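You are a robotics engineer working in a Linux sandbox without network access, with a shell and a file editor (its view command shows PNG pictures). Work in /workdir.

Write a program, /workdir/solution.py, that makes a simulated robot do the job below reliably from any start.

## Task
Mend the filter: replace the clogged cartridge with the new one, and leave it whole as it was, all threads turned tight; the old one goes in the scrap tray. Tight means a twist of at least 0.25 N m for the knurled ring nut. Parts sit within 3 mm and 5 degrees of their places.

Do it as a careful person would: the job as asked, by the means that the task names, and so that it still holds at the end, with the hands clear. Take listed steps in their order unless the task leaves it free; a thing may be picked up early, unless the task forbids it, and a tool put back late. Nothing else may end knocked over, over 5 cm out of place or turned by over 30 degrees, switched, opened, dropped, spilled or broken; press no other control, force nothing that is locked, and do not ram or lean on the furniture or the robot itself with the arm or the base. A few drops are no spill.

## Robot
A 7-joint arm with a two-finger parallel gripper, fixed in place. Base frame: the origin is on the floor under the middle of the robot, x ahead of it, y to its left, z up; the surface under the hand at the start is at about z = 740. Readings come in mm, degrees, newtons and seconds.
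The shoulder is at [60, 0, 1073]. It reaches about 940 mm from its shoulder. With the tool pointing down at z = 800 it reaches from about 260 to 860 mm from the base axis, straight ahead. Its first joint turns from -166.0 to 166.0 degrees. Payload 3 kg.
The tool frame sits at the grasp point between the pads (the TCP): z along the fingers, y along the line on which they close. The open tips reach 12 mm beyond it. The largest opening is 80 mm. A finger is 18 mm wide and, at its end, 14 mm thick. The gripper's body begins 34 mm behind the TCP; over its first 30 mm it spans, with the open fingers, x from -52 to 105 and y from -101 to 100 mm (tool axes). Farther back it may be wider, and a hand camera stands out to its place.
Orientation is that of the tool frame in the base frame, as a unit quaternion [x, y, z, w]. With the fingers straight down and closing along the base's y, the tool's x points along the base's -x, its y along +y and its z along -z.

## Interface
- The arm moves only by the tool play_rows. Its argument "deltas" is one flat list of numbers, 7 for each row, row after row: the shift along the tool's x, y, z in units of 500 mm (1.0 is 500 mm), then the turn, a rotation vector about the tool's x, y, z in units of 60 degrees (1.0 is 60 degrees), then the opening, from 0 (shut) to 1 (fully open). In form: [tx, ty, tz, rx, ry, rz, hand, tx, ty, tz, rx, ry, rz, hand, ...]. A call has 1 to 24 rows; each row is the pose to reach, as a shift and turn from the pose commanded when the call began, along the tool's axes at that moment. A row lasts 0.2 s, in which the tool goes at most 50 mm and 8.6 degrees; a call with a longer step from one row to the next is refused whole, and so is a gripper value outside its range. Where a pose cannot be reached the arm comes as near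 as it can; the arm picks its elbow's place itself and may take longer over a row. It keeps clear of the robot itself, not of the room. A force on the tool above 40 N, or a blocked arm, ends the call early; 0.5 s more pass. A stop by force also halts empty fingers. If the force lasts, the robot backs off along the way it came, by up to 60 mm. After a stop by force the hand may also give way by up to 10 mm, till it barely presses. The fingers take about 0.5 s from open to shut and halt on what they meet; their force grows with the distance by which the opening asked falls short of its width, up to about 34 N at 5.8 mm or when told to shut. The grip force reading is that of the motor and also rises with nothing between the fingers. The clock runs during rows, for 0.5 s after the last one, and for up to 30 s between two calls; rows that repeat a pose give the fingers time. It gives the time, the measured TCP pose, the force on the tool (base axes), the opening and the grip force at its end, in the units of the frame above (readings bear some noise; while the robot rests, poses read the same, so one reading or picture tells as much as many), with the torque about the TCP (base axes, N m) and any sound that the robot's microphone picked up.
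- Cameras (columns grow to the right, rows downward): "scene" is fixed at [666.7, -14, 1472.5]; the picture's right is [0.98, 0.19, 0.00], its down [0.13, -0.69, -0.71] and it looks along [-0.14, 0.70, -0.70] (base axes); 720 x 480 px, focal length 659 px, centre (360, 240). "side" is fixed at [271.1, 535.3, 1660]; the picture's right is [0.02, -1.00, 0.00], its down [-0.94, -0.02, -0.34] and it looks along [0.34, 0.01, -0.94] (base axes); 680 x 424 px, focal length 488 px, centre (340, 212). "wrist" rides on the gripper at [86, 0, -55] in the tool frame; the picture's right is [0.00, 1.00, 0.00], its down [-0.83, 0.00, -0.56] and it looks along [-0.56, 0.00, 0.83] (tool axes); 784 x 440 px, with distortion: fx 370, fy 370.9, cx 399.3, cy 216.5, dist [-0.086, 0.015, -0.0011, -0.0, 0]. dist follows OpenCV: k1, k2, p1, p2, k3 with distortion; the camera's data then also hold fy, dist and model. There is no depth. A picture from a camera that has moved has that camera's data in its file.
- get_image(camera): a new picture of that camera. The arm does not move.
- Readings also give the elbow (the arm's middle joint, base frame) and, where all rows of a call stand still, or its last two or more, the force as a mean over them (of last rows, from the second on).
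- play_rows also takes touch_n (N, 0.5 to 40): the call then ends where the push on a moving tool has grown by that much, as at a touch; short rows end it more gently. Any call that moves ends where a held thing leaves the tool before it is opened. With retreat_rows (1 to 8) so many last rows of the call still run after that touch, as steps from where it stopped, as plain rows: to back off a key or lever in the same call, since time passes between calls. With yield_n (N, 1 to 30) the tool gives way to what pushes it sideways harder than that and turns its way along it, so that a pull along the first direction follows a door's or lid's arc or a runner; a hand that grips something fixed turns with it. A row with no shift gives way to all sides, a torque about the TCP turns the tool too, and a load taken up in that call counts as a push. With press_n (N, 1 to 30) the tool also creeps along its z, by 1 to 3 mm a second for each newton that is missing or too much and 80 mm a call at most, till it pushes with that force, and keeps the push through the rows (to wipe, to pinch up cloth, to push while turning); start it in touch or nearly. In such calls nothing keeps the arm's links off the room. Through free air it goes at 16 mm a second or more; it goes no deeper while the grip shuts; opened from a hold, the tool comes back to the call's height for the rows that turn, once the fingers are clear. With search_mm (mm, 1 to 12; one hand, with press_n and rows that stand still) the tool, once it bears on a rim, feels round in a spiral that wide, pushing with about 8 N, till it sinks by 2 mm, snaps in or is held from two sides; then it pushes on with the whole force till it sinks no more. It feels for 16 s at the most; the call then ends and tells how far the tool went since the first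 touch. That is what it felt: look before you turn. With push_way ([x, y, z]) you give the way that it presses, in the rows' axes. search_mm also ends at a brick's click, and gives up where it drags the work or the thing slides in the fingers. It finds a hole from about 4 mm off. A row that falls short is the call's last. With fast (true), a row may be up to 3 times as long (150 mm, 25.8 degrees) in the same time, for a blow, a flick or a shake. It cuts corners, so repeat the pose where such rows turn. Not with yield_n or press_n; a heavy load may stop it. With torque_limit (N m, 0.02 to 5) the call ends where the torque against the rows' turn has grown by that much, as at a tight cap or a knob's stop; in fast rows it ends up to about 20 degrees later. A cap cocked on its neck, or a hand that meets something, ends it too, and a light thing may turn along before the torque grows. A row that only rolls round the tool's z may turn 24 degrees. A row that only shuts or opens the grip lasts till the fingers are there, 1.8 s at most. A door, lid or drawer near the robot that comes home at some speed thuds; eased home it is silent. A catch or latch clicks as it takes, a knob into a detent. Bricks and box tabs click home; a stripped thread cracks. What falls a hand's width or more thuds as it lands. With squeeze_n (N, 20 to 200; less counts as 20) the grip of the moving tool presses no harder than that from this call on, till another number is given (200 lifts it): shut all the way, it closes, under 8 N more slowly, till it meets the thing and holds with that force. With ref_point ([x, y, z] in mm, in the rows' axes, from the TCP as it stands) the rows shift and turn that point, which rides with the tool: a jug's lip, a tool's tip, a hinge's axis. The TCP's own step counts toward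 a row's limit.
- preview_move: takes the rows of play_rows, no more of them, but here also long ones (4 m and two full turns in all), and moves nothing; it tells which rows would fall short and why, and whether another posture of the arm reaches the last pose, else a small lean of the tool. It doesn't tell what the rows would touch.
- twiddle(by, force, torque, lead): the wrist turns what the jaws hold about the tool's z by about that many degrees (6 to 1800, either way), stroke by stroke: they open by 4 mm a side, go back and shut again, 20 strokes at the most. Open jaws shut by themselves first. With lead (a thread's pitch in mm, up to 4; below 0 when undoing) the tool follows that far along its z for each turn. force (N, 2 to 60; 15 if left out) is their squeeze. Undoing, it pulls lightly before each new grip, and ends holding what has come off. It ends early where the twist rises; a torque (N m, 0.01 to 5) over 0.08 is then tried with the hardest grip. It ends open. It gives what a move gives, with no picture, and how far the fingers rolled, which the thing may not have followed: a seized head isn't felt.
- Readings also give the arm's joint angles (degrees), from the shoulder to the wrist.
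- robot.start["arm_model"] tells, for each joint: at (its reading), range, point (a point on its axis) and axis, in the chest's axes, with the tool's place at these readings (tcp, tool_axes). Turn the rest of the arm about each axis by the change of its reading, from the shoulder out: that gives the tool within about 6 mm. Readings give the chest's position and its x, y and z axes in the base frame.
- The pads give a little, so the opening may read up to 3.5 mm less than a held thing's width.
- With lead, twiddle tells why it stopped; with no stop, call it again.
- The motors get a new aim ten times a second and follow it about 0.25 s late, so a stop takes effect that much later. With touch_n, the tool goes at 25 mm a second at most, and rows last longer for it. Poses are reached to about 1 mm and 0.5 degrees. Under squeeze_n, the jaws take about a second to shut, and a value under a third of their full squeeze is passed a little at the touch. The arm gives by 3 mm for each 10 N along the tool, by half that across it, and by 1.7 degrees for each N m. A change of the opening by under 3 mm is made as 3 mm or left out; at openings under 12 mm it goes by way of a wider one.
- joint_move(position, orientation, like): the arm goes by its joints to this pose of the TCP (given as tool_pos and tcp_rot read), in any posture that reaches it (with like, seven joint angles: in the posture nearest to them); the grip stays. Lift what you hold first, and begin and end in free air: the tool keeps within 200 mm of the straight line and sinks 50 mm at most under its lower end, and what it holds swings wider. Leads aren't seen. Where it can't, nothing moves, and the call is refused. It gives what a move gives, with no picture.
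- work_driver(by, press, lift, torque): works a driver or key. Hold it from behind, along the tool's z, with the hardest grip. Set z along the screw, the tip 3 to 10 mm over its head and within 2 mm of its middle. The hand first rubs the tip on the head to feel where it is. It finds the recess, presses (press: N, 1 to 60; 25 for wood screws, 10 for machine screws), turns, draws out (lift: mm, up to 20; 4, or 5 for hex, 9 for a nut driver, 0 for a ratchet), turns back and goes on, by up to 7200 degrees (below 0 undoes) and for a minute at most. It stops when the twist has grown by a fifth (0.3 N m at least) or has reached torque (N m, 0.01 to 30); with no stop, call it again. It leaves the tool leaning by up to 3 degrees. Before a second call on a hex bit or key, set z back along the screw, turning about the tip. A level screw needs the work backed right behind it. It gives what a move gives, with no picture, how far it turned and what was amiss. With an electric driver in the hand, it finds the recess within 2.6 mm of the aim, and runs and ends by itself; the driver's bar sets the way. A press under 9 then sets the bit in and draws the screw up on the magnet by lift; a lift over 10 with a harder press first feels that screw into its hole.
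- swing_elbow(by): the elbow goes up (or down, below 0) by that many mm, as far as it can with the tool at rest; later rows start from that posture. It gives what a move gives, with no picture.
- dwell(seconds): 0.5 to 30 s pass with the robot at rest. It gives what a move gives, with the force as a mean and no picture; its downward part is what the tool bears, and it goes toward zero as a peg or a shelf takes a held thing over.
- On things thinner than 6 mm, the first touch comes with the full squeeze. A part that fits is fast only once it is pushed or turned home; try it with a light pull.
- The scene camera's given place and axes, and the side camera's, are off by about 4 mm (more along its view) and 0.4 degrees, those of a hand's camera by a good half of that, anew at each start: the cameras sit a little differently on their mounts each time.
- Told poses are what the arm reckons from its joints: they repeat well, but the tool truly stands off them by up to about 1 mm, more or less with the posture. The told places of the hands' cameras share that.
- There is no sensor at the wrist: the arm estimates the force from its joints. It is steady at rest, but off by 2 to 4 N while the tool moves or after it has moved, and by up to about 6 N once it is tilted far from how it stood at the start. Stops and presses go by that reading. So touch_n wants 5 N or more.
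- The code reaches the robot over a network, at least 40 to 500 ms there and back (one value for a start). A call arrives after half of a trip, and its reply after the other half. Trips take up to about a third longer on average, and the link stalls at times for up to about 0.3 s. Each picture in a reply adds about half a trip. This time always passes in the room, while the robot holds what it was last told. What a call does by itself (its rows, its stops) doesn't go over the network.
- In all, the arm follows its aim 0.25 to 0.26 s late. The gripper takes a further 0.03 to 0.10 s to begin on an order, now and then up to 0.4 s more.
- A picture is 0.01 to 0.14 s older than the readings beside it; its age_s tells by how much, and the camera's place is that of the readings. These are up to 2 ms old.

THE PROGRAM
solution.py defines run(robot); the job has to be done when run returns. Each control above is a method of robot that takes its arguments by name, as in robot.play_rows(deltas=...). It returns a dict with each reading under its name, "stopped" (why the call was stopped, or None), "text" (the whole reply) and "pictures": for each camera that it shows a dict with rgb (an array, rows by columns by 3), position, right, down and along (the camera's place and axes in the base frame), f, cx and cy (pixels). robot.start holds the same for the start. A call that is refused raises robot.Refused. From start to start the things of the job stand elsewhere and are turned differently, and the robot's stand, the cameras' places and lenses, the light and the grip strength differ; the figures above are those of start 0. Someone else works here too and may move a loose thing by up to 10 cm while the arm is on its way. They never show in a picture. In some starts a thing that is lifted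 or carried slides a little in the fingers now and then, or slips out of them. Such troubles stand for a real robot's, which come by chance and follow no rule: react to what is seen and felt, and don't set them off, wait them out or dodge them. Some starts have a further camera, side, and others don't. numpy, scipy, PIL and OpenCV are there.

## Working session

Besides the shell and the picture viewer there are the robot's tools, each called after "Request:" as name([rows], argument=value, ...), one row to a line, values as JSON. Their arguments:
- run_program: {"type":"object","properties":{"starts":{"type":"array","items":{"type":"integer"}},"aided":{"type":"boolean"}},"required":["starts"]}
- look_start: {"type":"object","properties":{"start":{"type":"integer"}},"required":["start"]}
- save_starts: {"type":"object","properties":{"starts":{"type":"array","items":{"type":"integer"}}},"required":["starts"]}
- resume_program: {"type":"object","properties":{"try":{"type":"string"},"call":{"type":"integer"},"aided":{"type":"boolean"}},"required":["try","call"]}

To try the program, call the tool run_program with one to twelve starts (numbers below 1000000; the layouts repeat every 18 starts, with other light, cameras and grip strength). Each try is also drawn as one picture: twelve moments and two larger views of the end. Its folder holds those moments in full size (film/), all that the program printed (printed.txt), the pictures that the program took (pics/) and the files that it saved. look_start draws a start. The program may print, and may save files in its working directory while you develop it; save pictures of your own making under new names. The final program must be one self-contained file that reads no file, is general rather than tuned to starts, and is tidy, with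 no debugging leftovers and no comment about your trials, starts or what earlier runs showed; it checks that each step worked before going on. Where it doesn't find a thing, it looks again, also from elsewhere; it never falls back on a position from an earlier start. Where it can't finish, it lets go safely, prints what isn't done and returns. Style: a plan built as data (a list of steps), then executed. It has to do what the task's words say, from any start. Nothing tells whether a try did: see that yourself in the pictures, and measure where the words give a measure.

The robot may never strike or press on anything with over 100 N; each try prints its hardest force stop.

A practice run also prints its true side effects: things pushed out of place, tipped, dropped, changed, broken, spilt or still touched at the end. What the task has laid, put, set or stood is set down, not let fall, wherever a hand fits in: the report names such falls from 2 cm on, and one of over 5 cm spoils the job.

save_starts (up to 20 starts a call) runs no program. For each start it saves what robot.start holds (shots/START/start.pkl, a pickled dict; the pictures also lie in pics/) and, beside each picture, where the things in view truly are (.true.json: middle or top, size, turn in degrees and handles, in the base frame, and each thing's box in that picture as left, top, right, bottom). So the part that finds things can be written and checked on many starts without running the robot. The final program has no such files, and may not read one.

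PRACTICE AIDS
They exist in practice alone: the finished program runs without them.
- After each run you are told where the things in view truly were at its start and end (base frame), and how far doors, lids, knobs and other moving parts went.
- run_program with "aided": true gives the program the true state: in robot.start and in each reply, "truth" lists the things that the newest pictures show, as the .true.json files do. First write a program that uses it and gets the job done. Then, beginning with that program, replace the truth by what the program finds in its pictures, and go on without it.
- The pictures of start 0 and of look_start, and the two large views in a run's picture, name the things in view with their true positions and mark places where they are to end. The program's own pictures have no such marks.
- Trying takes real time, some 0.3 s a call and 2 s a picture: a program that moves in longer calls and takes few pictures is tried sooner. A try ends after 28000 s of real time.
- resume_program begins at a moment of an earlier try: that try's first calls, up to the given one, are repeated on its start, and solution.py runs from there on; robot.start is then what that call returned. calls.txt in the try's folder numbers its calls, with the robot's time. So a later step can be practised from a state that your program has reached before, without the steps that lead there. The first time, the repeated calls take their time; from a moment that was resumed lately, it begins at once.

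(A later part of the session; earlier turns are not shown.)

```bash
cd /workdir; cat src/10_head.py src/20_arm.py src/30_room.py
```

```text
"""Replaces the clogged cartridge of a heating oil filter.

The dome stands too high for the fingers to reach the ring nut from above, so the hand takes the
nut at a slant and swings round the dome, stroke by stroke. The loose nut then rides on the dome's
flange, and both are lifted off and put back together. The cameras tell where things are to within
a few millimetres; the close fits come from touching the filter and from gripping crosswise.

Lengths are in mm, angles in degrees. A hand pose is (x, y, z, yaw, tilt): the fingers always close
along a level line; yaw is the heading of the hand's camera side, and a tilt above zero leans the
fingers towards that side.
"""
from collections import deque
from contextlib import contextmanager, suppress
from dataclasses import dataclass, field
from itertools import islice, product

import cv2
import numpy as np
from scipy.spatial.transform import Rotation

UP = np.array([0.0, 0.0, 1.0])
ROUGH_BENCH = 740.0
FINGER_TIP = 12.0

# Sizes of the things; heights on the filter count from the bench.
PLATE = (150.0, 90.0, 6.0)
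SEAT, NECK_TOP, SPIGOT_TOP = 50.0, 58.0, 72.0
NUT_RADIUS, NUT_HEIGHT, NUT_HANG = 30.0, 18.0, 6.0
NUT_TIGHT, PITCH = 53.0, 2.0
DOME_RADIUS, DOME_HEIGHT = 21.0, 74.0
CARTRIDGE_RADIUS, CARTRIDGE_HEIGHT = 15.0, 55.0
TRAY, TRAY_FLOOR = (130.0, 100.0, 28.0), 4.0
LEAFLET_WIDTH, LEAFLET_LENGTH, LEAFLET_LEAN = 420.0, 310.0, 35.0

NAMES = {"old": "the clogged cartridge", "new": "the new cartridge", "dome": "the dome"}


class Trouble(Exception):
    """A step did not work; the plan may try it again."""


def heading(degrees):
    angle = np.radians(degrees)
    return np.array([np.cos(angle), np.sin(angle), 0.0])


def bearing(vector):
    return float(np.degrees(np.arctan2(vector[1], vector[0])))


def apart(first, second):
    """The level distance between two points."""
    return float(np.hypot(first[0] - second[0], first[1] - second[1]))


def level_axes(yaw):
    return np.column_stack([heading(yaw), heading(yaw + 90.0), UP])


def hand_axes(pose):
    side, lean = heading(pose[3]), np.radians(pose[4])
    x = side * np.cos(lean) + UP * np.sin(lean)
    z = side * np.sin(lean) - UP * np.cos(lean)
    return np.column_stack([x, heading(pose[3] - 90.0), z])


def hand_pose(point, yaw, tilt=0.0):
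    return np.array([point[0], point[1], point[2], yaw, tilt], float)


def raised(pose, by):
    return pose + np.array([0.0, 0.0, by, 0.0, 0.0])


def turned(pose, by):
    return pose + np.array([0.0, 0.0, 0.0, by, 0.0])


def between(start, goal, step, turn):
    """Poses on the straight way to goal, at most step and turn from each other."""
    change = goal - start
    count = int(np.ceil(max(np.linalg.norm(change[:3]) / step, np.hypot(*change[3:]) / turn, 0.01)))
    return [start + change * (k + 1) / count for k in range(count)]


def ring(centre, axis, radius, count=16):
    x, y, z = axis
    first = np.array([y, -x, 0.0] if abs(z) < 0.9 else [0.0, z, -y])
    first /= np.linalg.norm(first)
    second = np.array([[0.0, -z, y], [z, 0.0, -x], [-y, x, 0.0]]) @ first
    angles = np.arange(count)[:, None] * (2.0 * np.pi / count)
    return centre + radius * (np.cos(angles) * first + np.sin(angles) * second)


def grid(xs, ys, zs):
    return np.array(list(product(xs, ys, zs)), float)


def block(length, width, height):
    return grid((-length / 2.0, length / 2.0), (-width / 2.0, width / 2.0), (0.0, height))


# ---------------------------------------------------------------- the arm

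def hand_solids(opening):
    """Convex pieces of the hand as points on their surfaces, in the tool frame."""
    reach, across = opening / 2.0, np.linspace(-102.0, 102.0, 18)
    tip = grid((-9, 0, 9), (reach, reach + 7, reach + 14), (-6, 3, FINGER_TIP))
    root = np.vstack([grid((-10, 10), (reach + 4, reach + 15), [-6]), grid((-10, 10), (reach + 14, reach + 27), (-34, -22))])
    body = np.vstack([grid((-half, 0, half), across, [z]) for half, z in ((17, -34), (23, -55), (29, -78), (29, -100))])
    box = grid((-53, -40), (-18, 0, 18), (-43, -62, -82))
    camera = np.vstack([grid([x], (-14, 0, 14), [z]) for x, z in ((96, -47), (103, -57), (110, -68), (89, -83), (73, -62), (84, -54))])
    bracket = np.vstack([grid([x], (-8, 8), [x / 2 - 104]) for x in (35, 48, 60, 72)])
    wrist = np.vstack([ring(z * UP, UP, radius) for z, radius in ((-110, 46), (-160, 50), (-210, 60))])
    return [tip, root, tip * [1, -1, 1], root * [1, -1, 1], body, box, camera, bracket, wrist]


def hand_skin(opening):
    return np.vstack(hand_solids(opening))


PALM = np.vstack(hand_solids(0.0)[4:])


class Arm:
    """Moves the hand through poses and keeps track of the pose that is commanded."""

    def __init__(self, robot):
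        self.robot = robot
        self.reading = robot.start
        self.shoulder = np.array(robot.start["arm_model"]["point"][0]) + robot.start["chest position"]
        self.opening = min(80.0, robot.start["width"])
        self.trust_reading()

    @property
    def place(self):
        return np.array(self.reading["tool_pos"], float)

    @property
    def axes(self):
        return Rotation.from_quat(self.reading["tcp_rot"]).as_matrix()

    @property
    def force(self):
        return np.array(self.reading["wrist_force"], float)

    @property
    def twist(self):
        """The torque about the vertical."""
        return self.reading["ft_torque"][2]

    @property
    def width(self):
        return self.reading["width"]

    @property
    def fell_short(self):
        return "out of reach" in self.reading["text"]

    def solids(self):
        """Convex pieces of the whole arm, fingers first."""
        elbow, wrist = np.array(self.reading["elbow"]), self.place - 220.0 * self.axes[:, 2]
        ball = np.vstack([ring(np.zeros(3), axis, 1.0, 8) for axis in np.eye(3)])
        return [*(solid @ self.axes.T + self.place for solid in hand_solids(self.width)),
                np.vstack([wrist + 100.0 * ball, elbow + 90.0 * ball]),
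                np.vstack([elbow + 90.0 * ball, self.shoulder + 110.0 * ball])]

    def radial(self, point):
        return bearing(point[:3] - self.shoulder)

    def plain(self, point):
        """The pose with the fingers down and the hand's camera towards the robot."""
        return hand_pose(point, self.radial(point) + 180.0)

    def unwound(self, point, yaw):
        """The same yaw, counted so that the wrist can roll there from the plain pose."""
        least = self.radial(point) + 45.0
        return least + (yaw - least) % 360.0

    def stretch(self, pose):
        """How far the wrist is from the shoulder."""
        return float(np.linalg.norm(pose[:3] - 207.0 * hand_axes(pose)[:, 2] - self.shoulder))

    def trust_reading(self):
        """Takes the measured pose as the commanded one, as after a stop."""
        axes = self.aim_axes = self.axes
        yaw = bearing(axes[:, 1]) + 90.0
        tilt = np.degrees(np.arctan2(axes[:, 2] @ heading(yaw), -axes[2, 2]))
        self.aim = hand_pose(self.place, self.unwound(self.place, yaw), tilt)

    def deltas(self, rows):
        values = []
        for pose, opening in rows:
            turn = Rotation.from_matrix(self.aim_axes.T @ hand_axes(pose)).as_rotvec(degrees=True)
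            values += [*(self.aim_axes.T @ (pose[:3] - self.aim[:3]) / 500.0), *(turn / 60.0), opening / 80.0]
        return [float(value) for value in values]

    def rows(self, poses, step, turn=7.0):
        return [(pose, self.opening) for start, goal in zip([self.aim, *poses], poses) for pose in between(start, goal, step, turn)]

    def reaches(self, poses):
        """Whether the arm can go through these poses from where it is."""
        for coarseness in (1.0, 1.4, 2.0, 3.0, 5.0):
            rows = self.rows(poses, 40.0 * coarseness, 7.0 * coarseness)
            if len(rows) <= 24:
                break
        rows = [rows[k] for k in np.unique(np.linspace(len(rows) - 1, 0, 24).round().astype(int))]
        try:
            return "fall short" not in self.robot.preview_move(deltas=self.deltas(rows))["text"]
        except self.robot.Refused:
            return False

    def play(self, rows, **options):
        """Runs (pose, opening) rows. Tells whether all of them ran."""
        for first in range(0, len(rows), 24):
            batch = rows[first:first + 24]
            self.reading = self.robot.play_rows(deltas=self.deltas(batch), **options)
            self.opening = batch[-1][1]
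            LOG(self, 'play', batch[-1][0], options)
            if self.reading["stopped"] or self.fell_short:
                self.trust_reading()
                return False
            self.aim = batch[-1][0].copy()
            self.aim_axes = hand_axes(self.aim)
        return True

    def follow(self, poses, step=30.0, **options):
        """Goes straight from pose to pose. Tells whether it came to the last one."""
        return self.play(self.rows(poses, step), **options)

    def move(self, poses, step=30.0, **options):
        """Like follow, where nothing is meant to be in the way."""
        if not self.follow(poses, step, **options):
            raise Trouble(self.reading["stopped"] or "a pose is out of the arm's reach")

    def set_opening(self, opening):
        self.play([(self.aim, opening)] * 2)

    def shutting(self, pose, width):
        """Rows that shut the fingers on something that wide without striking it."""
        return [(pose, opening) for opening in (width + 9.0, width + 5.5, width + 2.0, width - 1.5, 0.0) if opening < self.opening]

    def raise_elbow(self):
        """Brings the elbow back over the line from shoulder to hand, if it has sunk to one side."""
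        if abs(self.reading["joint angles"][2]) > 20.0:
            self.reading = self.robot.swing_elbow(by=200.0)
            LOG(self, 'elbow', self.aim, {})
            if self.reading["stopped"]:
                self.trust_reading()

    def take_plain_posture(self, point):
        pose = self.plain(point)
        self.reading = self.robot.joint_move(
            position=pose[:3].tolist(), like=[self.radial(point), 0.0, 0.0, 125.0, 0.0, 50.0, 0.0],
            orientation=Rotation.from_matrix(hand_axes(pose)).as_quat().tolist())
        LOG(self, 'joint', pose, {})
        self.trust_reading()

    def resync(self, share=0.5):
        """In free air, draws the record of the commanded place towards the measured one."""
        self.aim[:3] += share * (self.place - self.aim[:3])


# ---------------------------------------------------------------- what stands on the bench

def outside(*excess):
    """The signed distance from a shape, from how far points lie beyond each pair of its faces."""
    return np.sqrt(sum(np.maximum(each, 0.0) ** 2 for each in excess)) + np.minimum(np.max(excess, axis=0), 0.0)


def block_distance(local, length, width, height):
    x, y, z = np.moveaxis(local, -1, 0)
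    return outside(np.abs(x) - length / 2.0, np.abs(y) - width / 2.0, z - height)


@dataclass
class Fixture:
    """Something that rests flat on the bench: the middle of its foot, and its turn."""
    foot: np.ndarray
    yaw: float

    def local(self, points):
        return (points - self.foot) @ level_axes(self.yaw)

    def world(self, points):
        return np.asarray(points, float) @ level_axes(self.yaw).T + self.foot

    def holds(self, point, size, margin=0.0):
        return bool(np.all(np.abs(self.local(point)[:2]) < np.array(size[:2]) / 2.0 - margin))


@dataclass
class Part:
    """A cartridge, or the dome with its nut: the middle of its lower face, and the way to its top."""
    kind: str
    foot: np.ndarray
    axis: np.ndarray = field(default_factory=UP.copy)

    @property
    def radius(self):
        return DOME_RADIUS if self.kind == "dome" else CARTRIDGE_RADIUS

    @property
    def height(self):
        return DOME_HEIGHT if self.kind == "dome" else CARTRIDGE_HEIGHT

    @property
    def sections(self):
        """Its cylinders as (from, to, radius)."""
        nut = [(-NUT_HANG, NUT_HEIGHT, NUT_RADIUS)] if self.kind == "dome" else []
        return [(0.0, self.height, self.radius), *nut]

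    @property
    def middle(self):
        return self.along(self.height / 2.0)

    @property
    def grip_point(self):
        return self.along(self.height - self.radius if self.axis[2] > -0.9 else self.radius)

    @property
    def upright(self):
        return self.axis[2] > 0.9

    @property
    def upright_tilt(self):
        """Of a part in the hand: the hand's tilt at which it is upright."""
        return float(np.degrees(np.arctan2(self.axis[0], -self.axis[2])))

    @property
    def can_stand(self):
        """Of a part in the hand: whether the hand can stand it on the bench."""
        return abs(self.axis[1]) < 0.7 and abs(self.upright_tilt) < 70.0 and ((PALM - self.foot) @ self.axis).min() > 5.0

    @property
    def level_tilt(self):
        """Of a part in the hand: the hand's tilt at which it lies level."""
        return 0.0 if abs(self.axis[1]) > 0.7 else self.upright_tilt % 180.0 - 90.0

    def width(self, closing):
        """How wide it is between fingers that close along that way."""
        return self.height if abs(self.axis @ closing) > 0.7 else 2.0 * self.radius

    def centred(self, middle, axis):
        axis = axis / np.linalg.norm(axis)
        return Part(self.kind, middle - axis * self.height / 2.0, axis)

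    def along(self, distance):
        return self.foot + distance * self.axis

    def rings(self, distances, radius):
        return np.vstack([ring(self.along(distance), self.axis, radius) for distance in distances])

    def skin(self):
        return np.vstack([self.rings(np.linspace(low, high, 3), radius) for low, high, radius in self.sections])

    def distance(self, points):
        along = (points - self.foot) @ self.axis
        across = np.linalg.norm(points - self.foot - along[..., None] * self.axis, axis=-1)
        return np.min([outside(across - radius, np.maximum(low - along, along - high))
                       for low, high, radius in self.sections], axis=0)

    def in_hand(self, place, axes):
        return Part(self.kind, (self.foot - place) @ axes, self.axis @ axes)

    def in_room(self, place, axes):
        return Part(self.kind, place + axes @ self.foot, axes @ self.axis)


class Room:
    """Where things are, and how far the hand stays from them."""

    def __init__(self):
        self.filter = self.tray = self.leaflet = None
        self.parts = {}

    @property
    def bench(self):
        return self.filter.foot[2]

    def on_axis(self, height):
        return self.filter.foot + height * UP

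    def on_filter(self, part):
        return part.upright and apart(part.foot, self.filter.foot) < 8.0 and part.foot[2] < self.bench + SPIGOT_TOP + 3.0

    def in_tray(self, point):
        return self.tray is not None and self.tray.holds(point, TRAY, 8.0)

    def floor(self, x, y):
        """The point on which something would rest there."""
        point = np.array([x, y, self.bench])
        return point + UP * (TRAY_FLOOR if self.in_tray(point) else PLATE[2] if self.filter.holds(point, PLATE) else 0.0)

    def distance(self, points, ignore=()):
        local = self.filter.local(points)
        across, height = np.hypot(local[..., 0], local[..., 1]), local[..., 2]
        gaps = [height + 1000.0 * ("bench" in ignore)]
        if "filter" not in ignore:
            gaps += [block_distance(local, *PLATE[:2], PLATE[2] + 3.0), block_distance(local, 146.0, 32.0, 32.0),
                     outside(across - 29.0, height - NECK_TOP), outside(across - 6.0, height - SPIGOT_TOP)]
        if self.tray and "tray" not in ignore:
            local = self.tray.local(points)
            hollow = block_distance(local, TRAY[0] - 12.0, TRAY[1] - 12.0, 1000.0)
            gaps.append(np.maximum(block_distance(local, *TRAY), -hollow))
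        if self.leaflet:
            x, y, z = np.moveaxis(self.leaflet.local(points), -1, 0)
            sine, cosine = np.sin(np.radians(LEAFLET_LEAN)), np.cos(np.radians(LEAFLET_LEAN))
            gaps.append(outside(np.abs(x) - LEAFLET_WIDTH / 2.0, z * sine - y * cosine, z - LEAFLET_LENGTH * cosine) - 10.0)
        gaps += [part.distance(points) for kind, part in self.parts.items() if kind not in ignore]
        return np.min(gaps, axis=0)

    def clearance(self, pose, skin, ignore=(), heights=(0.0,)):
        """The least distance of the hand from anything, at a pose and at heights above it."""
        points = skin @ hand_axes(pose).T + pose[:3]
        return float(self.distance(points + np.array(heights)[:, None, None] * UP, ignore).min())

    def lowest(self, pose, skin, margin):
        """The height from which on up the hand keeps the margin from everything."""
        heights = self.bench + np.arange(15.0, 400.0, 10.0)
        points = skin @ hand_axes(pose).T + pose[:3] * [1, 1, 0]
        tight = self.distance(points + heights[:, None, None] * UP).min(axis=1) < margin
        return heights[min(np.flatnonzero(tight).max(initial=-1) + 1, len(heights) - 1)]

    def route(self, start, goal, skin, margin=12.0):
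        """Poses by way of above start and above goal, as low as keeps the margin from everything."""
        poses = np.array([start, *between(start, goal, 14.0, 7.0)])
        floor = np.pad([self.lowest(pose, skin, margin) for pose in poses], 1, mode="edge")
        floor = np.maximum(np.max([floor[:-2], floor[1:-1], floor[2:]], axis=0), min(start[2], goal[2]))
        poses[:, 2] = np.minimum(np.maximum.accumulate(floor), np.maximum.accumulate(floor[::-1])[::-1])
        bends = np.r_[True, np.abs(np.diff(poses[:, 2], 2)) > 1e-6, True]
        return [*poses[bends], goal]
```

```bash
cd /workdir; cat src/40_view.py src/50_find.py
```

```text
# ---------------------------------------------------------------- pictures

def above(values, level, softness):
    return np.clip((values - level) / (2.0 * softness) + 0.5, 0.0, 1.0)


def sample(image, pixels):
    pixels = np.asarray(pixels, np.float32)
    return cv2.remap(image, pixels[..., 0], pixels[..., 1], cv2.INTER_LINEAR, borderMode=cv2.BORDER_REPLICATE)


def outline(pixels):
    """The convex outline of pixels, clockwise in the picture."""
    return cv2.convexHull(pixels.astype(np.float32))[:, 0]


def colour_shares(rgb):
    """How much each pixel looks like each of the materials, judged against the picture's greys."""
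    lowest, highest = rgb.min(axis=2), rgb.max(axis=2)
    greys = rgb[(lowest > 50.0) & (highest < np.minimum(245.0, 1.5 * lowest))]
    grey = np.median(greys, axis=0) if len(greys) > 500 else np.full(3, 160.0, np.float32)
    red, green, blue = cv2.split(cv2.GaussianBlur(rgb / grey, (0, 0), 0.7) + 0.02)
    light = np.maximum(np.maximum(red, green), blue)
    yellowness, hue = 1.0 - blue / green, green / red
    warm = above(1.0 / hue, 0.97, 0.03) * above(hue, 0.45, 0.05) * above(yellowness / np.maximum(1.0 - hue, 0.02), 0.9, 0.15)
    gold = warm * above(yellowness, 0.54, 0.08) * above(light, 0.27, 0.06)
    amber = warm * above(yellowness, 0.18, 0.04) * above(light, 0.45, 0.08)
    dark = 1.0 - above(light, 0.25 + 0.13 * above(hue, 0.38, 0.06), 0.05)
    return {
        "light": light,
        "green": above(1.0 - 1.0 / hue, 0.13, 0.05) * above(yellowness, 0.0, 0.04) * above(light, 0.12, 0.05),
        "red": above(1.0 / hue, 2.3, 0.3) * (1.0 - above(yellowness, 0.55, 0.08)) * above(light, 0.2, 0.06),
        "gold": gold,
        "amber": np.maximum(gold, amber),
        "dark": dark * above(1.0 / hue, 1.05, 0.08),
    }


class View:
    """One picture with its camera, less what the given solids hide in it."""

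    def __init__(self, picture, hiding=()):
        self.axes = np.column_stack([picture["right"], picture["down"], picture["along"]])
        self.place = self.told_place = np.array(picture["position"], float)
        self.focal = np.array([picture["f"], picture.get("fy", picture["f"])])
        self.centre = np.array([picture["cx"], picture["cy"]])
        self.distortion = np.array(picture.get("dist", np.zeros(5)), float)
        self.share = colour_shares(picture["rgb"].astype(np.float32))
        self.seen = 1.0 - self.covered(hiding)

    def shift_camera(self, offset):
        self.place = self.told_place + self.axes @ offset

    def depth(self, points):
        return (points - self.place) @ self.axes[:, 2]

    def project(self, points):
        local = (points - self.place) @ self.axes
        x, y = np.clip(local[:, :2] / np.maximum(local[:, 2:], 1.0), -4.0, 4.0).T
        k1, k2, p1, p2, k3 = self.distortion
        square = np.minimum(x * x + y * y, 2.5)
        gain = 1.0 + square * (k1 + square * (k2 + square * k3))
        bent = np.column_stack([x * gain + 2.0 * p1 * x * y + p2 * (square + 2.0 * x * x),
                                y * gain + 2.0 * p2 * x * y + p1 * (square + 2.0 * y * y)])
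        return bent * self.focal + self.centre

    def on_level(self, pixel, z):
        """Where the ray through a pixel meets the height z."""
        flat = cv2.undistortPoints(((pixel - self.centre) / self.focal).reshape(1, 1, 2), np.eye(3), self.distortion)
        ray = self.axes @ np.append(flat, 1.0)
        return self.place + ray * (z - self.place[2]) / min(ray[2], -1e-3)

    def covered(self, solids, grow=3):
        """The mask of the pixels that convex solids cover."""
        mask = np.zeros(self.share["light"].shape, np.float32)
        for solid in solids:
            solid = solid[self.depth(solid) > 20.0]
            if len(solid) > 2:
                cv2.fillConvexPoly(mask, np.round(outline(self.project(solid))).astype(np.int32), 1.0)
        return cv2.dilate(mask, np.ones((2 * grow + 1, 2 * grow + 1), np.uint8))


class Tally:
    """Sums how much of one colour a picture shows inside convex outlines."""

    def __init__(self, view, colour, ignoring=()):
        self.view = view
        seen = view.seen * (1.0 - view.covered(ignoring))
        self.share = view.share[colour] * seen
        self.sums = np.pad(np.cumsum(np.dstack([self.share, seen]), axis=1), ((1, 1), (1, 0), (0, 0)))

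    def patches(self, z, least=40):
        """Where the largest patches of the colour are if they lie at the height z."""
        mask = cv2.morphologyEx((self.share > 0.5).astype(np.uint8), cv2.MORPH_OPEN, np.ones((3, 3)))
        mask = cv2.morphologyEx(mask, cv2.MORPH_CLOSE, np.ones((7, 7)))
        _, _, stats, centres = cv2.connectedComponentsWithStats(mask)
        areas = stats[:, cv2.CC_STAT_AREA]
        return [self.view.on_level(centres[k], z) for k in np.argsort(-areas)[:20] if k > 0 and areas[k] >= least]

    def inside(self, corners):
        """The amount of the colour and the area in sight, by integrating round the outline."""
        steps = np.concatenate([corners[1:], corners[:1]]) - corners
        count = 2 + 160 // len(corners)
        points = corners[:, None] + steps[:, None] * ((np.arange(count) + 0.5) / count)[:, None]
        return steps[:, 1] @ sample(self.sums, points + [0.5, 1.0]).sum(axis=1) / count

    def match(self, solid, face=None):
        """Near 1 where the colour fills the solid's outline, bar one face, and ends there; 0 if unseen."""
        if self.view.depth(solid).min() < 30.0:
            return 0.0
        corners = outline(self.view.project(solid))
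        area = cv2.contourArea(corners)
        if area < max(30.0, 0.005 * cv2.arcLength(corners, True) ** 2):
            return 0.0
        colour, seen = self.inside(corners)
        spill = self.inside(1.3 * corners - 0.3 * corners.mean(axis=0))[0] - colour
        if face is not None:
            corners = outline(self.view.project(face))
            on_face, face_seen = self.inside(corners)
            colour, seen, spill = colour - on_face, seen - face_seen, spill + on_face
            area = max(area - cv2.contourArea(corners), 0.3 * area)
        return float(colour - 0.12 * seen - spill) / area


def climb(score, start, steps, rounds=5):
    """Pattern search with steps that halve from round to round. Gives the best score and values."""
    best = np.array(start, float)
    value, moves = score(best), np.diag(np.asarray(steps, float))
    for _ in range(rounds):
        for _ in range(10):
            before = value
            for move in np.vstack([moves, -moves]):
                trial = score(best + move)
                if trial > value:
                    best, value = best + move, trial
            if value == before:
                break
        moves /= 2.0
    return value, best


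def best_fit(build, score, seeds, steps, count=3):
    """Climbs from the most promising seeds. Gives the best score and the thing that build made for it."""
    def rate(values):
        return score(build(*values))

    fits = [climb(rate, seed, steps) for seed in sorted(seeds, key=rate, reverse=True)[:count]]
    value, values = max(fits, key=lambda fit: fit[0], default=(0.0, None))
    return value, None if values is None else build(*values)


# ---------------------------------------------------------------- finding things

def on_leaflet(*spots):
    """From (across, up the sheet) to the leaflet's own axes."""
    lean = np.radians(LEAFLET_LEAN)
    return np.array([(across, up * np.sin(lean), up * np.cos(lean)) for across, up in spots])


PART_COLOURS = {"old": ["dark"], "new": ["gold"], "dome": ["gold", "amber"]}
PLATE_SOLID, TRAY_SOLID = block(*PLATE), block(*TRAY)
LEAFLET_PRINTS = [on_leaflet((70, 26), (192, 26), (192, 98), (70, 98)),
                  on_leaflet((-62, 45), (-15, 78), (60, 45), (27, 15)),
                  on_leaflet((-197, 203), (-150, 236), (-75, 200), (-110, 170))]


def at_work_place(point):
    return 280.0 < np.hypot(point[0], point[1]) < 1100.0


def total_match(tallies, fixture, solids):
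    return sum(tally.match(fixture.world(solid)) for solid in solids for tally in tallies)


def near_end(view, part):
    """How far along a part the end is that faces the camera."""
    return part.height if (view.place - part.middle) @ part.axis > 0.0 else 0.0


def part_tallies(view, kind, ignoring=()):
    return [Tally(view, colour, ignoring) for colour in PART_COLOURS[kind]]


def part_match(part, tallies):
    """How well one picture bears a part out."""
    if part.kind == "old":
        return tallies[0].match(part.rings((0.0, part.height), part.radius))
    if part.kind == "new":
        cap = np.clip(near_end(tallies[0].view, part), 2.0, part.height - 2.0)
        return tallies[0].match(part.rings((2.0, part.height - 2.0), part.radius), part.rings([cap], part.radius))
    nut = part.rings((0.0, NUT_HEIGHT), NUT_RADIUS)
    opening = part.rings([min(near_end(tallies[0].view, part), NUT_HEIGHT)], part.radius)
    whole = np.vstack([nut, part.rings([part.height - 10.0], part.radius), part.rings([part.height], 12.0)])
    return 0.5 * (tallies[0].match(nut, opening) + tallies[1].match(whole))


def find_fixture(score, centres, bench):
    """The best score and place for something that rests on the bench near one of the centres."""
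    spots = {(20.0 * round(centre[0] / 20.0), 20.0 * round(centre[1] / 20.0)) for centre in centres if at_work_place(centre)}
    return best_fit(lambda x, y, yaw: Fixture(np.array([x, y, bench]), yaw), score,
                    [(x, y, yaw) for x, y in spots for yaw in range(0, 180, 30)], (16.0, 16.0, 12.0), 6)


def find_tray(views, plate):
    tallies = [Tally(view, "red", [plate.world(block(146.0, 20.0, 30.0))]) for view in views]
    centres = [centre for tally in tallies for centre in tally.patches(plate.foot[2] + TRAY[2] / 2.0)]
    return find_fixture(lambda tray: total_match(tallies, tray, [TRAY_SOLID]), centres, plate.foot[2])


def filter_matches(views):
    """A function that tells how well the pictures bear out the plate, and the dome, of a whole filter."""
    plates, domes = [Tally(view, "green") for view in views], [part_tallies(view, "dome") for view in views]

    def matches(plate):
        dome = Part("dome", plate.foot + SEAT * UP)
        return total_match(plates, plate, [PLATE_SOLID]), sum(part_match(dome, tallies) for tallies in domes)

    return matches


def shows_filter(views, plate):
    plate_match, dome_match = filter_matches(views)(plate)
    NOTE('shows', plate_match / len(views), dome_match / len(views))
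    return plate_match > 0.12 * len(views) and dome_match > 0.24 * len(views)


def find_whole_filter(views):
    matches = filter_matches(views)
    centres = [centre for view in views for colour, height in (("gold", NUT_TIGHT), ("green", PLATE[2]))
               for centre in Tally(view, colour).patches(ROUGH_BENCH + height)]
    return find_fixture(lambda plate: sum(matches(plate)), centres, ROUGH_BENCH)


def refine_filter(views, plate):
    """Fits the plate's height too, and turns its y axis away from the robot."""
    tallies = [Tally(view, "green") for view in views]
    yaw = plate.yaw + (180.0 if heading(plate.yaw + 90.0) @ plate.foot < 0.0 else 0.0)
    return best_fit(lambda x, y, z, turn: Fixture(np.array([x, y, z]), turn),
                    lambda box: total_match(tallies, box, [PLATE_SOLID]), [(*plate.foot, yaw)], (4.0, 4.0, 8.0, 4.0))[1]


def camera_offset(views, plate):
    """How far the hand's camera sits off its told place, from views of the filter at its felt place."""
    tallies = [Tally(view, "green") for view in views]

    def score(offset):
        for view in views:
            view.shift_camera(offset)
        return total_match(tallies, plate, [PLATE_SOLID]) - 2e-4 * offset @ offset

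    return climb(score, np.zeros(3), (2.0, 2.0, 2.0), 4)[1]


def find_leaflet(views, plate):
    """The best score and place for the leaflet that leans behind the filter, known by its green prints."""
    tallies = [Tally(view, "green", [plate.world(PLATE_SOLID)]) for view in views]
    seeds = [(*(plate.local(centre) - level_axes(turn) @ middle)[:2], turn)
             for middle in np.mean(LEAFLET_PRINTS, axis=1) for tally in tallies
             for centre in tally.patches(plate.foot[2] + middle[2]) for turn in (-24.0, -8.0, 8.0, 24.0)]
    return best_fit(lambda x, y, turn: Fixture(plate.world([x, y, 0.0]), plate.yaw + turn),
                    lambda leaflet: total_match(tallies, leaflet, LEAFLET_PRINTS),
                    [seed for seed in seeds if 40.0 < seed[1] < 450.0 and abs(seed[0]) < 400.0], (12.0, 12.0, 6.0))


class PartFinder:
    """Looks for one part in some pictures: on the filter, standing, or lying on its side."""

    def __init__(self, views, kind, room):
        self.kind, self.room = kind, room
        others = [part.skin() for other, part in room.parts.items() if {kind, other} == {"new", "dome"}]
        self.tallies = [part_tallies(view, kind, others) for view in views]

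    def score(self, part):
        return sum(part_match(part, tallies) for tallies in self.tallies)

    def standing(self, x, y):
        seated = apart((x, y), self.room.filter.foot) < 8.0
        return Part(self.kind, np.array([x, y, self.room.bench + SEAT]) if seated else self.room.floor(x, y))

    def lying(self, x, y, yaw):
        height, slope = (25.5, -9.0) if self.kind == "dome" else (CARTRIDGE_RADIUS, 0.0)
        return self.leaning(x, y, self.room.floor(x, y)[2] + height, yaw, slope)

    def leaning(self, x, y, z, yaw, slope):
        axis = np.cos(np.radians(slope)) * heading(yaw) + np.sin(np.radians(slope)) * UP
        return Part(self.kind, np.zeros(3)).centred(np.array([x, y, z]), axis)

    def possible(self, part):
        """Whether the part is near the work, and not inside the filter or the leaflet."""
        core = part.rings(np.linspace(8.0, part.height - 8.0, 3), 4.0)
        free = self.room.on_filter(part) or self.room.distance(core, ("tray", *NAMES)).min() > 0.0
        return free and at_work_place(part.foot) and apart(part.foot, self.room.filter.foot) < 500.0

    def find(self, ruled_out=(), may_lean=False):
        """The best score and the part."""
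        def score(part):
            allowed = self.possible(part) and all(apart(part.middle, spot) > 30.0 for spot in ruled_out)
            return self.score(part) if allowed else -1.0

        spots = [centre[:2] for tallies in self.tallies for tally in tallies for centre in tally.patches(self.room.bench + 20.0)
                 if apart(centre, self.room.filter.foot) < 500.0]
        if self.kind in self.room.parts:
            spots.append(self.room.parts[self.kind].middle[:2])
        turns = range(0, 360 if self.kind == "dome" else 180, 45)
        fits = [best_fit(self.standing, score, [self.room.filter.foot[:2]], (2.0, 2.0)),
                best_fit(self.standing, score, spots, (8.0, 8.0)),
                best_fit(self.lying, score, [(*spot, yaw) for spot in spots for yaw in turns], (8.0, 8.0, 16.0))]
        NOTE('finder', self.kind, len(self.tallies), *['| %.2f %s %d' % (f[0], f[1].middle.round(1), bearing(f[1].axis)) for f in fits if f[1]])
        value, part = max(fits, key=lambda fit: fit[0])
        if may_lean and value > 0.0:
            seeds = [(*part.middle + lift * UP, yaw, slope) for lift in (0.0, 12.0, 30.0)
                     for yaw in range(0, 360, 45) for slope in (0.0, 35.0, 70.0)]
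            better, leaning = best_fit(self.leaning, score, seeds, (6.0, 6.0, 6.0, 16.0, 16.0))
            NOTE('finder leaning %.2f' % better, leaning.middle.round(1), leaning.axis.round(2))
            if better > 1.15 * value and self.room.distance(leaning.skin(), ("bench", self.kind)).min() < 6.0:
                return better, leaning
        return value, part


def shows_hole(view, part):
    """Whether the end of a cartridge that faces the camera is the open one."""
    face = np.vstack([ring(part.along(near_end(view, part)), part.axis, radius) for radius in (1.0, 3.0, 5.0, 7.0, 9.0)])
    light = sample(view.share["light"], view.project(face)[None])
    NOTE('hole', np.percentile(light, [10, 80]))
    return np.percentile(light, 10) < 0.65 * np.percentile(light, 80)
```

```bash
cd /workdir; cat src/60_hand.py
```

```text
# ---------------------------------------------------------------- looking, taking and putting

HOVER, LOOKOUT = 125.0, 310.0
MOST_STRETCH = 785.0
FINGER_ROOM = 24.0
MOST_SLIDE = 18.0
WRIST_TURNS = range(-105, 196, 15)
GRIP_TILTS = (0.0, 25.0, 47.0, -31.0, -43.0)


class Worker:
    """Finds, takes and puts the loose things, and knows where they are."""

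    def __init__(self, robot):
        self.robot, self.arm, self.room = robot, Arm(robot), Room()
        self.offsets = {camera: np.zeros(3) for camera in CAMERAS(robot)}
        self.fixed_cameras = [camera for camera in self.offsets if camera != "wrist"]
        self.held = None
        self.astray = set()

    # Moving

    def skin(self):
        """Points on the hand and on what it holds, also where that would be if it slid down."""
        points = [hand_skin(self.arm.width)]
        if self.held:
            points += [self.held.skin(), self.held.skin() - MOST_SLIDE * self.arm.aim_axes[2]]
        return np.vstack(points)

    def way_to(self, goal, *onward):
        """A clear way that the arm can go, if need be turning the hand nearer to the robot; or None."""
        arm, skin = self.arm, self.skin()
        near = arm.shoulder + 520.0 * heading(arm.radial(goal))
        near[2] = goal[2]
        for stops in ([goal], [hand_pose(near, *arm.aim[3:]), hand_pose(near, *goal[3:]), goal]):
            way = [pose for start, end in zip([arm.aim, *stops], stops) for pose in self.room.route(start, end, skin)]
            if arm.reaches([*way, *onward]):
                return way
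        NOTE('no way', goal.round())
        return None

    def travel(self, goal, way=None):
        way = way or self.way_to(goal)
        if way is None:
            raise Trouble("the arm has no way to a pose")
        self.arm.move(way, step=20.0 if self.held else 35.0)
        self.arm.resync()

    def first_reachable(self, poses, height):
        """The first pose that the arm can come down to, with the way to that height above it."""
        for pose in islice(poses, 16):
            way = self.way_to(raised(pose, height), pose)
            if way:
                return pose, way
        return None, None

    def rise(self):
        """Takes the hand straight up, clear of everything."""
        arm = self.arm
        height = max(self.room.lowest(arm.aim, self.skin(), 12.0), arm.aim[2] if self.held else self.room.bench + HOVER)
        if height > arm.aim[2]:
            arm.move([raised(arm.aim, height - arm.aim[2])], step=10.0 if self.held else 25.0)
        if not self.held:
            arm.raise_elbow()

    def step_back(self):
        """Takes the empty hand to a high place in front of the filter, in the plain posture."""
        arm, point = self.arm, self.room.filter.world([0.0, -130.0, LOOKOUT])
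        way = self.way_to(arm.plain(point))
        if way:
            self.travel(way[-1], way)
            arm.raise_elbow()
        else:
            arm.follow([raised(arm.aim, point[2] - arm.aim[2])])
            arm.take_plain_posture(point)

    # Looking

    def look(self, *cameras):
        arm, views = self.arm, []
        solids = arm.solids()
        held = [self.held.in_room(arm.place, arm.axes).skin()] if self.held else []
        for camera in cameras:
            reply = self.robot.get_image(camera=camera)
            SAVE(arm, reply, camera, 'look')
            picture = reply["pictures"][camera]
            views.append(View(picture, (solids[:4] if camera == "wrist" else solids) + held))
            views[-1].shift_camera(self.offsets[camera])
        return views

    def look_around(self):
        return self.look("wrist", *self.fixed_cameras)

    def look_from(self, point, yaw, back=0.0):
        """A wrist picture of a point, with the camera on the side that yaw names."""
        for distance in np.arange(back, back + 300.0, 20.0):
            pose = hand_pose(point + distance * heading(yaw), yaw)
            pose[2] = max(self.room.bench + HOVER, point[2] + 75.0, self.room.lowest(pose, self.skin(), 22.0))
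            if self.arm.stretch(pose) < MOST_STRETCH - 30.0:
                break
        self.travel(pose)
        return self.look("wrist")

    def look_closely(self, point):
        """Two wrist pictures of a point from different sides."""
        plain = self.arm.plain(point)[3]
        yaws = sorted((plain - 35.0, plain + 45.0), key=lambda yaw: abs(yaw - self.arm.aim[3]))
        return [view for yaw in yaws for view in self.look_from(point, yaw)]

    def lookouts(self):
        """Pictures of the whole work place, from one place after the other."""
        for across, ahead in ((0.0, -120.0), (220.0, -120.0), (-220.0, -120.0), (0.0, -230.0)):
            way = self.way_to(self.arm.plain(self.room.filter.world([across, ahead, LOOKOUT])))
            if way:
                self.travel(way[-1], way)
                yield self.look_around()

    def see_tray(self, views):
        room = self.room
        score, tray = find_tray(views, room.filter)
        NOTE('tray', round(score, 2), tray and tray.foot.round(1))
        if score > 0.4:
            room.tray = tray
        return score > 0.4

    def see_surroundings(self, views, but=None):
        """Takes note of things that have been moved."""
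        room = self.room
        self.see_tray(views)
        score, leaflet = find_leaflet(views, room.filter)
        NOTE('leaflet', round(score, 2), leaflet and leaflet.foot.round(1))
        if score > 0.6:
            room.leaflet = leaflet
        for kind in ("new", "dome"):
            known = room.parts.get(kind)
            if kind == but or (self.held and self.held.kind == kind) or (known and room.on_filter(known)):
                continue
            score, part = PartFinder(views, kind, room).find()
            if score > 0.6 and not room.on_filter(part) and not (known and apart(part.middle, known.middle) < 20.0):
                room.parts[kind] = part

    def inspect(self, kind, point):
        """The part as it shows from close by, if it is at or near that point."""
        for _ in range(3):
            views = self.look_closely(point)
            score, part = PartFinder(views, kind, self.room).find(may_lean=True)
            if score < 0.3:
                break
            if score > 0.7 and apart(part.middle, point) < 40.0:
                self.see_surroundings(views + self.look(*self.fixed_cameras), but=kind)
                return part
            point = part.middle
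        return None

    def locate(self, kind):
        """Where a part is now: where it was, or else wherever a wider search shows it."""
        room = self.room
        part = room.parts.get(kind)
        if part and room.on_filter(part) and kind not in self.astray:
            return part
        self.arm.set_opening(80.0)
        part, ruled_out, lookouts = part and self.inspect(kind, part.middle), [], self.lookouts()
        while part is None:
            views = next(lookouts, None)
            if views is None:
                raise Trouble(f"{NAMES[kind]} is nowhere to be seen")
            score, guess = PartFinder(views, kind, room).find(ruled_out)
            if score > 0.3:
                room.parts[kind] = guess
                part = self.inspect(kind, guess.middle)
                ruled_out.append(guess.middle)
        if room.on_filter(part):
            part = Part(kind, room.on_axis(SEAT))
        room.parts[kind] = part
        self.astray.discard(kind)
        return part

    def locate_tray(self):
        if self.see_tray(self.look_around()) or any(self.see_tray(views) for views in self.lookouts()):
            return self.room.tray
        raise Trouble("the scrap tray is nowhere to be seen")

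    def tell_ends(self, part):
        """Turns the record of a lying cartridge so that its foot is the open end."""
        plain = self.arm.plain(part.middle)[3]
        yaw = plain + (bearing(part.axis) - plain + 80.0) % 180.0 - 80.0
        view, = self.look_from(part.middle, yaw, 70.0)
        if shows_hole(view, part) == (near_end(view, part) > 0.0):
            part.foot, part.axis = part.along(part.height), -part.axis

    # Feeling

    def feel_top(self, point, reach):
        """The height of what lies under the shut fingertips, within reach of a point; or None."""
        arm = self.arm
        pose = raised(hand_pose(point, arm.aim[3]), FINGER_TIP)
        self.travel(raised(pose, reach + 16.0))
        arm.set_opening(0.0)
        touched = not arm.follow([raised(pose, reach)], step=5.0, touch_n=6.0) or not arm.follow(
            between(arm.aim, raised(pose, -reach), 1.5, 7.0), touch_n=6.0)
        height = arm.place[2] - FINGER_TIP
        arm.move([raised(arm.aim, 25.0)])
        return height if touched else None

    def open_round(self, width):
        self.arm.set_opening(min(80.0, width + FINGER_ROOM))

    def come_down(self, pose, part):
        """Lowers the open fingers round a part, if it is still there."""
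        arm = self.arm
        if not self.room.on_filter(part):
            finder = PartFinder(self.look("wrist"), part.kind, self.room)
            NOTE('still', round(finder.score(part), 2))
            if finder.score(part) < max(0.03, 0.4 * finder.find()[0]):
                raise Trouble(f"{NAMES[part.kind]} is no longer where it was")
        self.open_round(part.width(hand_axes(pose)[:, 1]))
        arm.move([raised(pose, min(45.0, arm.aim[2] - pose[2]))], step=15.0)
        if not arm.follow([pose], touch_n=8.0) and arm.place[2] - pose[2] > 6.0:
            self.astray.add(part.kind)
            raise Trouble(f"the fingers met something above {NAMES[part.kind]}")

    def pinch(self, part):
        """Shuts the fingers on a part. Gives the way they closed along, and where they met on it."""
        arm = self.arm
        width = part.width(arm.axes[:, 1])
        arm.play(arm.shutting(arm.aim, width))
        if not -4.0 < arm.width - width < 3.0:
            self.astray.add(part.kind)
            raise Trouble(f"the fingers did not get hold of {NAMES[part.kind]}")
        return arm.axes[:2, 1], arm.axes[:2, 1] @ arm.place[:2]

    def pinch_crosswise(self, part, first, second):
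        """Grips an upright part from two sides in turn. Gives where its axis then is."""
        arm = self.arm
        self.come_down(first, part)
        lines = [self.pinch(part)]
        self.open_round(arm.width)
        arm.move([second])
        lines.append(self.pinch(part))
        ways, places = zip(*lines)
        return np.linalg.solve(ways, places)

    # Taking

    def roomy(self, poses, kind, width, margin, cost=None):
        """The poses with room for the hand round a part of that width, the most convenient first."""
        skin, rated = hand_skin(min(80.0, width + FINGER_ROOM)), []
        for pose in poses:
            if self.arm.stretch(pose) < MOST_STRETCH:
                gap = self.room.clearance(pose, skin, (kind,), (0.0, 25.0, 50.0, 80.0))
                if gap > margin:
                    rated.append(((cost(pose) if cost else 0.0) - min(gap, 15.0), pose))
        return [pose for _, pose in sorted(rated, key=lambda pair: pair[0])]

    def grips(self, part, turns):
        """Poses round a part, turned so far from its length, in which the hand's body stays off it."""
        arm = self.arm
        if abs(part.axis[2]) > 0.9:
            points, yaws = [part.grip_point], arm.plain(part.middle)[3] + np.array(WRIST_TURNS)
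        else:
            points = [point + lift * UP for point in (part.middle, part.grip_point)[:2 if 0.0 in turns else 1] for lift in (3.0, 7.0)]
            yaws = [arm.unwound(part.middle, bearing(part.axis) + flip + turn) for flip in (0.0, 180.0) for turn in turns]
        poses = [hand_pose(*choice) for choice in product(points, yaws, GRIP_TILTS)]
        return [pose for pose in poses if part.distance(PALM @ hand_axes(pose).T + pose[:3]).min() > 2.0]

    def lift(self, part):
        """Takes note of how the gripped part sits in the hand, and lifts it clear."""
        arm = self.arm
        held = part.in_hand(arm.place, arm.axes)
        self.held = held.centred(held.middle * [1, 0, 1], held.axis * ([0, 1, 0] if abs(held.axis[1]) > 0.7 else [1, 0, 1]))
        self.room.parts.pop(part.kind, None)
        arm.move([raised(arm.aim, 15.0)], step=5.0, touch_n=15.0)
        self.rise()

    def take(self, part, to_stand=False, best_tilt=0.0):
        """Takes a part across or else by its ends; with to_stand, if possible so that it can be stood up."""
        def cost(pose):
            held = part.in_hand(pose[:3], hand_axes(pose))
            awkward = abs(pose[4] - best_tilt) + abs(pose[3] - self.arm.plain(pose)[3]) / 20.0 + 80.0 * abs(held.axis[1])
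            if to_stand:
                return awkward + (np.linalg.norm(held.grip_point) if held.can_stand else 150.0 + 3.0 * max(0.0, abs(held.level_tilt - 10.0) - 38.0))
            return awkward + np.linalg.norm(held.middle) * (0.0 if part.upright else 1.5)

        ways = [((0.0, 25.0, -25.0), 2.0 * part.radius)]
        if part.kind != "dome" and abs(part.axis[2]) < 0.4:
            ways.append(((90.0,), part.height))
        for margin, (turns, width) in product((4.0 if part.upright else 1.5, -4.0), ways):
            pose, way = self.first_reachable(self.roomy(self.grips(part, turns), part.kind, width, margin, cost), 70.0)
            if way:
                NOTE('take', part.kind, pose.round(1), margin, width)
                self.travel(pose, way)
                self.come_down(pose, part)
                self.pinch(part)
                self.lift(part)
                return
        raise Trouble(f"the hand cannot get at {NAMES[part.kind]}")

    def crossed_grips(self, part):
        """Pairs of poses at right angles for gripping an upright part from above."""
        plain = self.arm.plain(part.grip_point)
        turns = {turn for turn in WRIST_TURNS if self.roomy([turned(plain, turn)], part.kind, 2.0 * part.radius, 5.0)}
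        pairs = [(end + side * 90, end) for end in turns for side in (1, -1)
                 if all(end + side * step in turns for step in range(0, 91, 15))]
        return [(turned(plain, first), turned(plain, second))
                for first, second in sorted(pairs, key=lambda pair: 2 * abs(pair[1]) + abs(pair[0] - 20))]

    def take_centred(self, part):
        """Takes a part upright and in the middle of the hand; one that is ill placed is moved first."""
        for _ in range(4):
            for first, second in self.crossed_grips(part)[:3] if part.upright else []:
                way = self.way_to(raised(first, 70.0), first, second)
                if way:
                    self.travel(first, way)
                    part.foot[:2] = self.pinch_crosswise(part, first, second)
                    self.lift(part)
                    return
            if part.kind == "new" and not part.upright:
                self.tell_ends(part)
            self.take(part, to_stand=True)
            self.set_aside()
            part = self.locate(part.kind)
        raise Trouble(f"{NAMES[part.kind]} could not be stood up in reach")

    # Putting

    def resting_pose(self, spot, yaw, tilt):
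        """The pose in which the held part rests on a spot."""
        part = self.held.in_room(np.zeros(3), hand_axes(hand_pose(spot, yaw, tilt)))
        lowest = part.foot[2] if part.upright else part.skin()[:, 2].min()
        return hand_pose(spot - [*part.middle[:2], lowest], yaw, tilt)

    def free_spots(self):
        """Places on the bench in front of the filter, with how good each is for standing a part."""
        room = self.room
        for across, ahead in product(np.arange(-200.0, 201.0, 25.0), (-105.0, -130.0, -155.0)):
            spot = room.filter.world([across, ahead, 0.0])
            gap = float(room.distance(spot + 10.0 * UP, ("bench",)))
            crowding = sum(max(0.0, 140.0 - apart(spot, part.middle)) for part in room.parts.values() if not room.on_filter(part))
            if gap > 50.0 and not room.in_tray(spot) and 400.0 < apart(spot, self.arm.shoulder) < 720.0:
                yield spot, (apart(spot, self.arm.place) + crowding) / 10.0 - min(gap, 75.0) / 2.0

    def put_poses(self, spots, tilt, margin):
        """Poses for putting the held part on one of the (spot, cost) pairs, the most convenient first."""
        rated = []
        for spot, cost in spots:
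            poses = [self.resting_pose(spot, self.arm.plain(spot)[3] + turn, tilt) for turn in WRIST_TURNS]
            poses = self.roomy(poses, self.held.kind, self.arm.width, margin, lambda pose: abs(pose[3] - self.arm.aim[3]) / 20.0)
            rated += [(cost + 4.0 * rank, pose) for rank, pose in enumerate(poses[::3])]
        return [pose for _, pose in sorted(rated, key=lambda pair: pair[0])]

    def release(self):
        part = self.held.in_room(self.arm.place, self.arm.axes)
        self.open_round(self.arm.width)
        self.held, self.room.parts[part.kind] = None, part
        self.rise()

    def put_down(self, pose):
        """Lowers the held part until it rests, and lets go."""
        arm = self.arm
        arm.follow(between(arm.aim, raised(pose, -12.0), 3.0, 7.0), touch_n=7.0)
        self.check_hold()
        NOTE('put', self.held.kind, 'dz %.1f' % (arm.place[2] - pose[2]))
        if arm.place[2] - pose[2] > MOST_SLIDE + 5.0:
            raise Trouble(f"{NAMES[self.held.kind]} met something on its way down")
        self.release()

    def check_hold(self):
        if self.arm.width < 2.0 * self.held.radius - 8.0:
            raise Trouble(f"{NAMES[self.held.kind]} slipped out of the fingers")

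    def laying_poses(self, spots):
        """Poses for laying the held part on one of the spots, crosswise to the arm, as is best for standing it up."""
        arm, held = self.arm, self.held
        tilt = float(np.clip(held.level_tilt, -31.0, 47.0))
        lie = bearing(hand_axes(hand_pose(UP, 0.0, tilt)) @ held.axis)
        poses = [self.resting_pose(spot, arm.unwound(spot, arm.radial(spot) + side - lie), tilt) for spot, _ in spots for side in (90.0, -90.0)]
        return self.roomy(poses, held.kind, arm.width, 1.5, lambda pose: -min(self.room.distance(pose[:3], ("bench",)), 110.0))

    def set_aside(self):
        """Stands the held part on a free spot, or lays it there if it is gripped that way."""
        spots = sorted(self.free_spots(), key=lambda pair: pair[1])
        poses = self.put_poses(spots[:10], self.held.upright_tilt, 4.0) if self.held.can_stand else self.laying_poses(spots)
        pose, way = self.first_reachable(poses, MOST_SLIDE + 14.0)
        if pose is None:
            raise Trouble(f"there is no free spot for {NAMES[self.held.kind]}")
        NOTE('aside', pose.round(1))
        self.travel(pose, way)
        self.put_down(pose)

    def let_go(self):
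        """Leaves the hand empty and clear after a trouble; what it holds is set down first."""
        arm = self.arm
        self.robot.dwell(seconds=1.5)
        if self.held:
            try:
                self.check_hold()
                self.rise()
                self.set_aside()
            except Trouble:
                if self.held and arm.width > self.held.radius:
                    arm.follow([raised(arm.aim, self.room.bench + FINGER_TIP - arm.aim[2])], touch_n=6.0)
                    self.open_round(arm.width)
        if self.held:
            part = self.held.in_room(arm.place, arm.axes)
            self.room.parts[part.kind] = Part(part.kind, self.room.floor(*part.middle[:2]))
            self.astray.add(part.kind)
            self.held = None
        elif arm.opening == 0.0 and arm.width > 5.0:
            self.open_round(arm.width - 8.0)
        if self.room.filter:
            with suppress(Trouble):
                self.rise()
            self.step_back()
```

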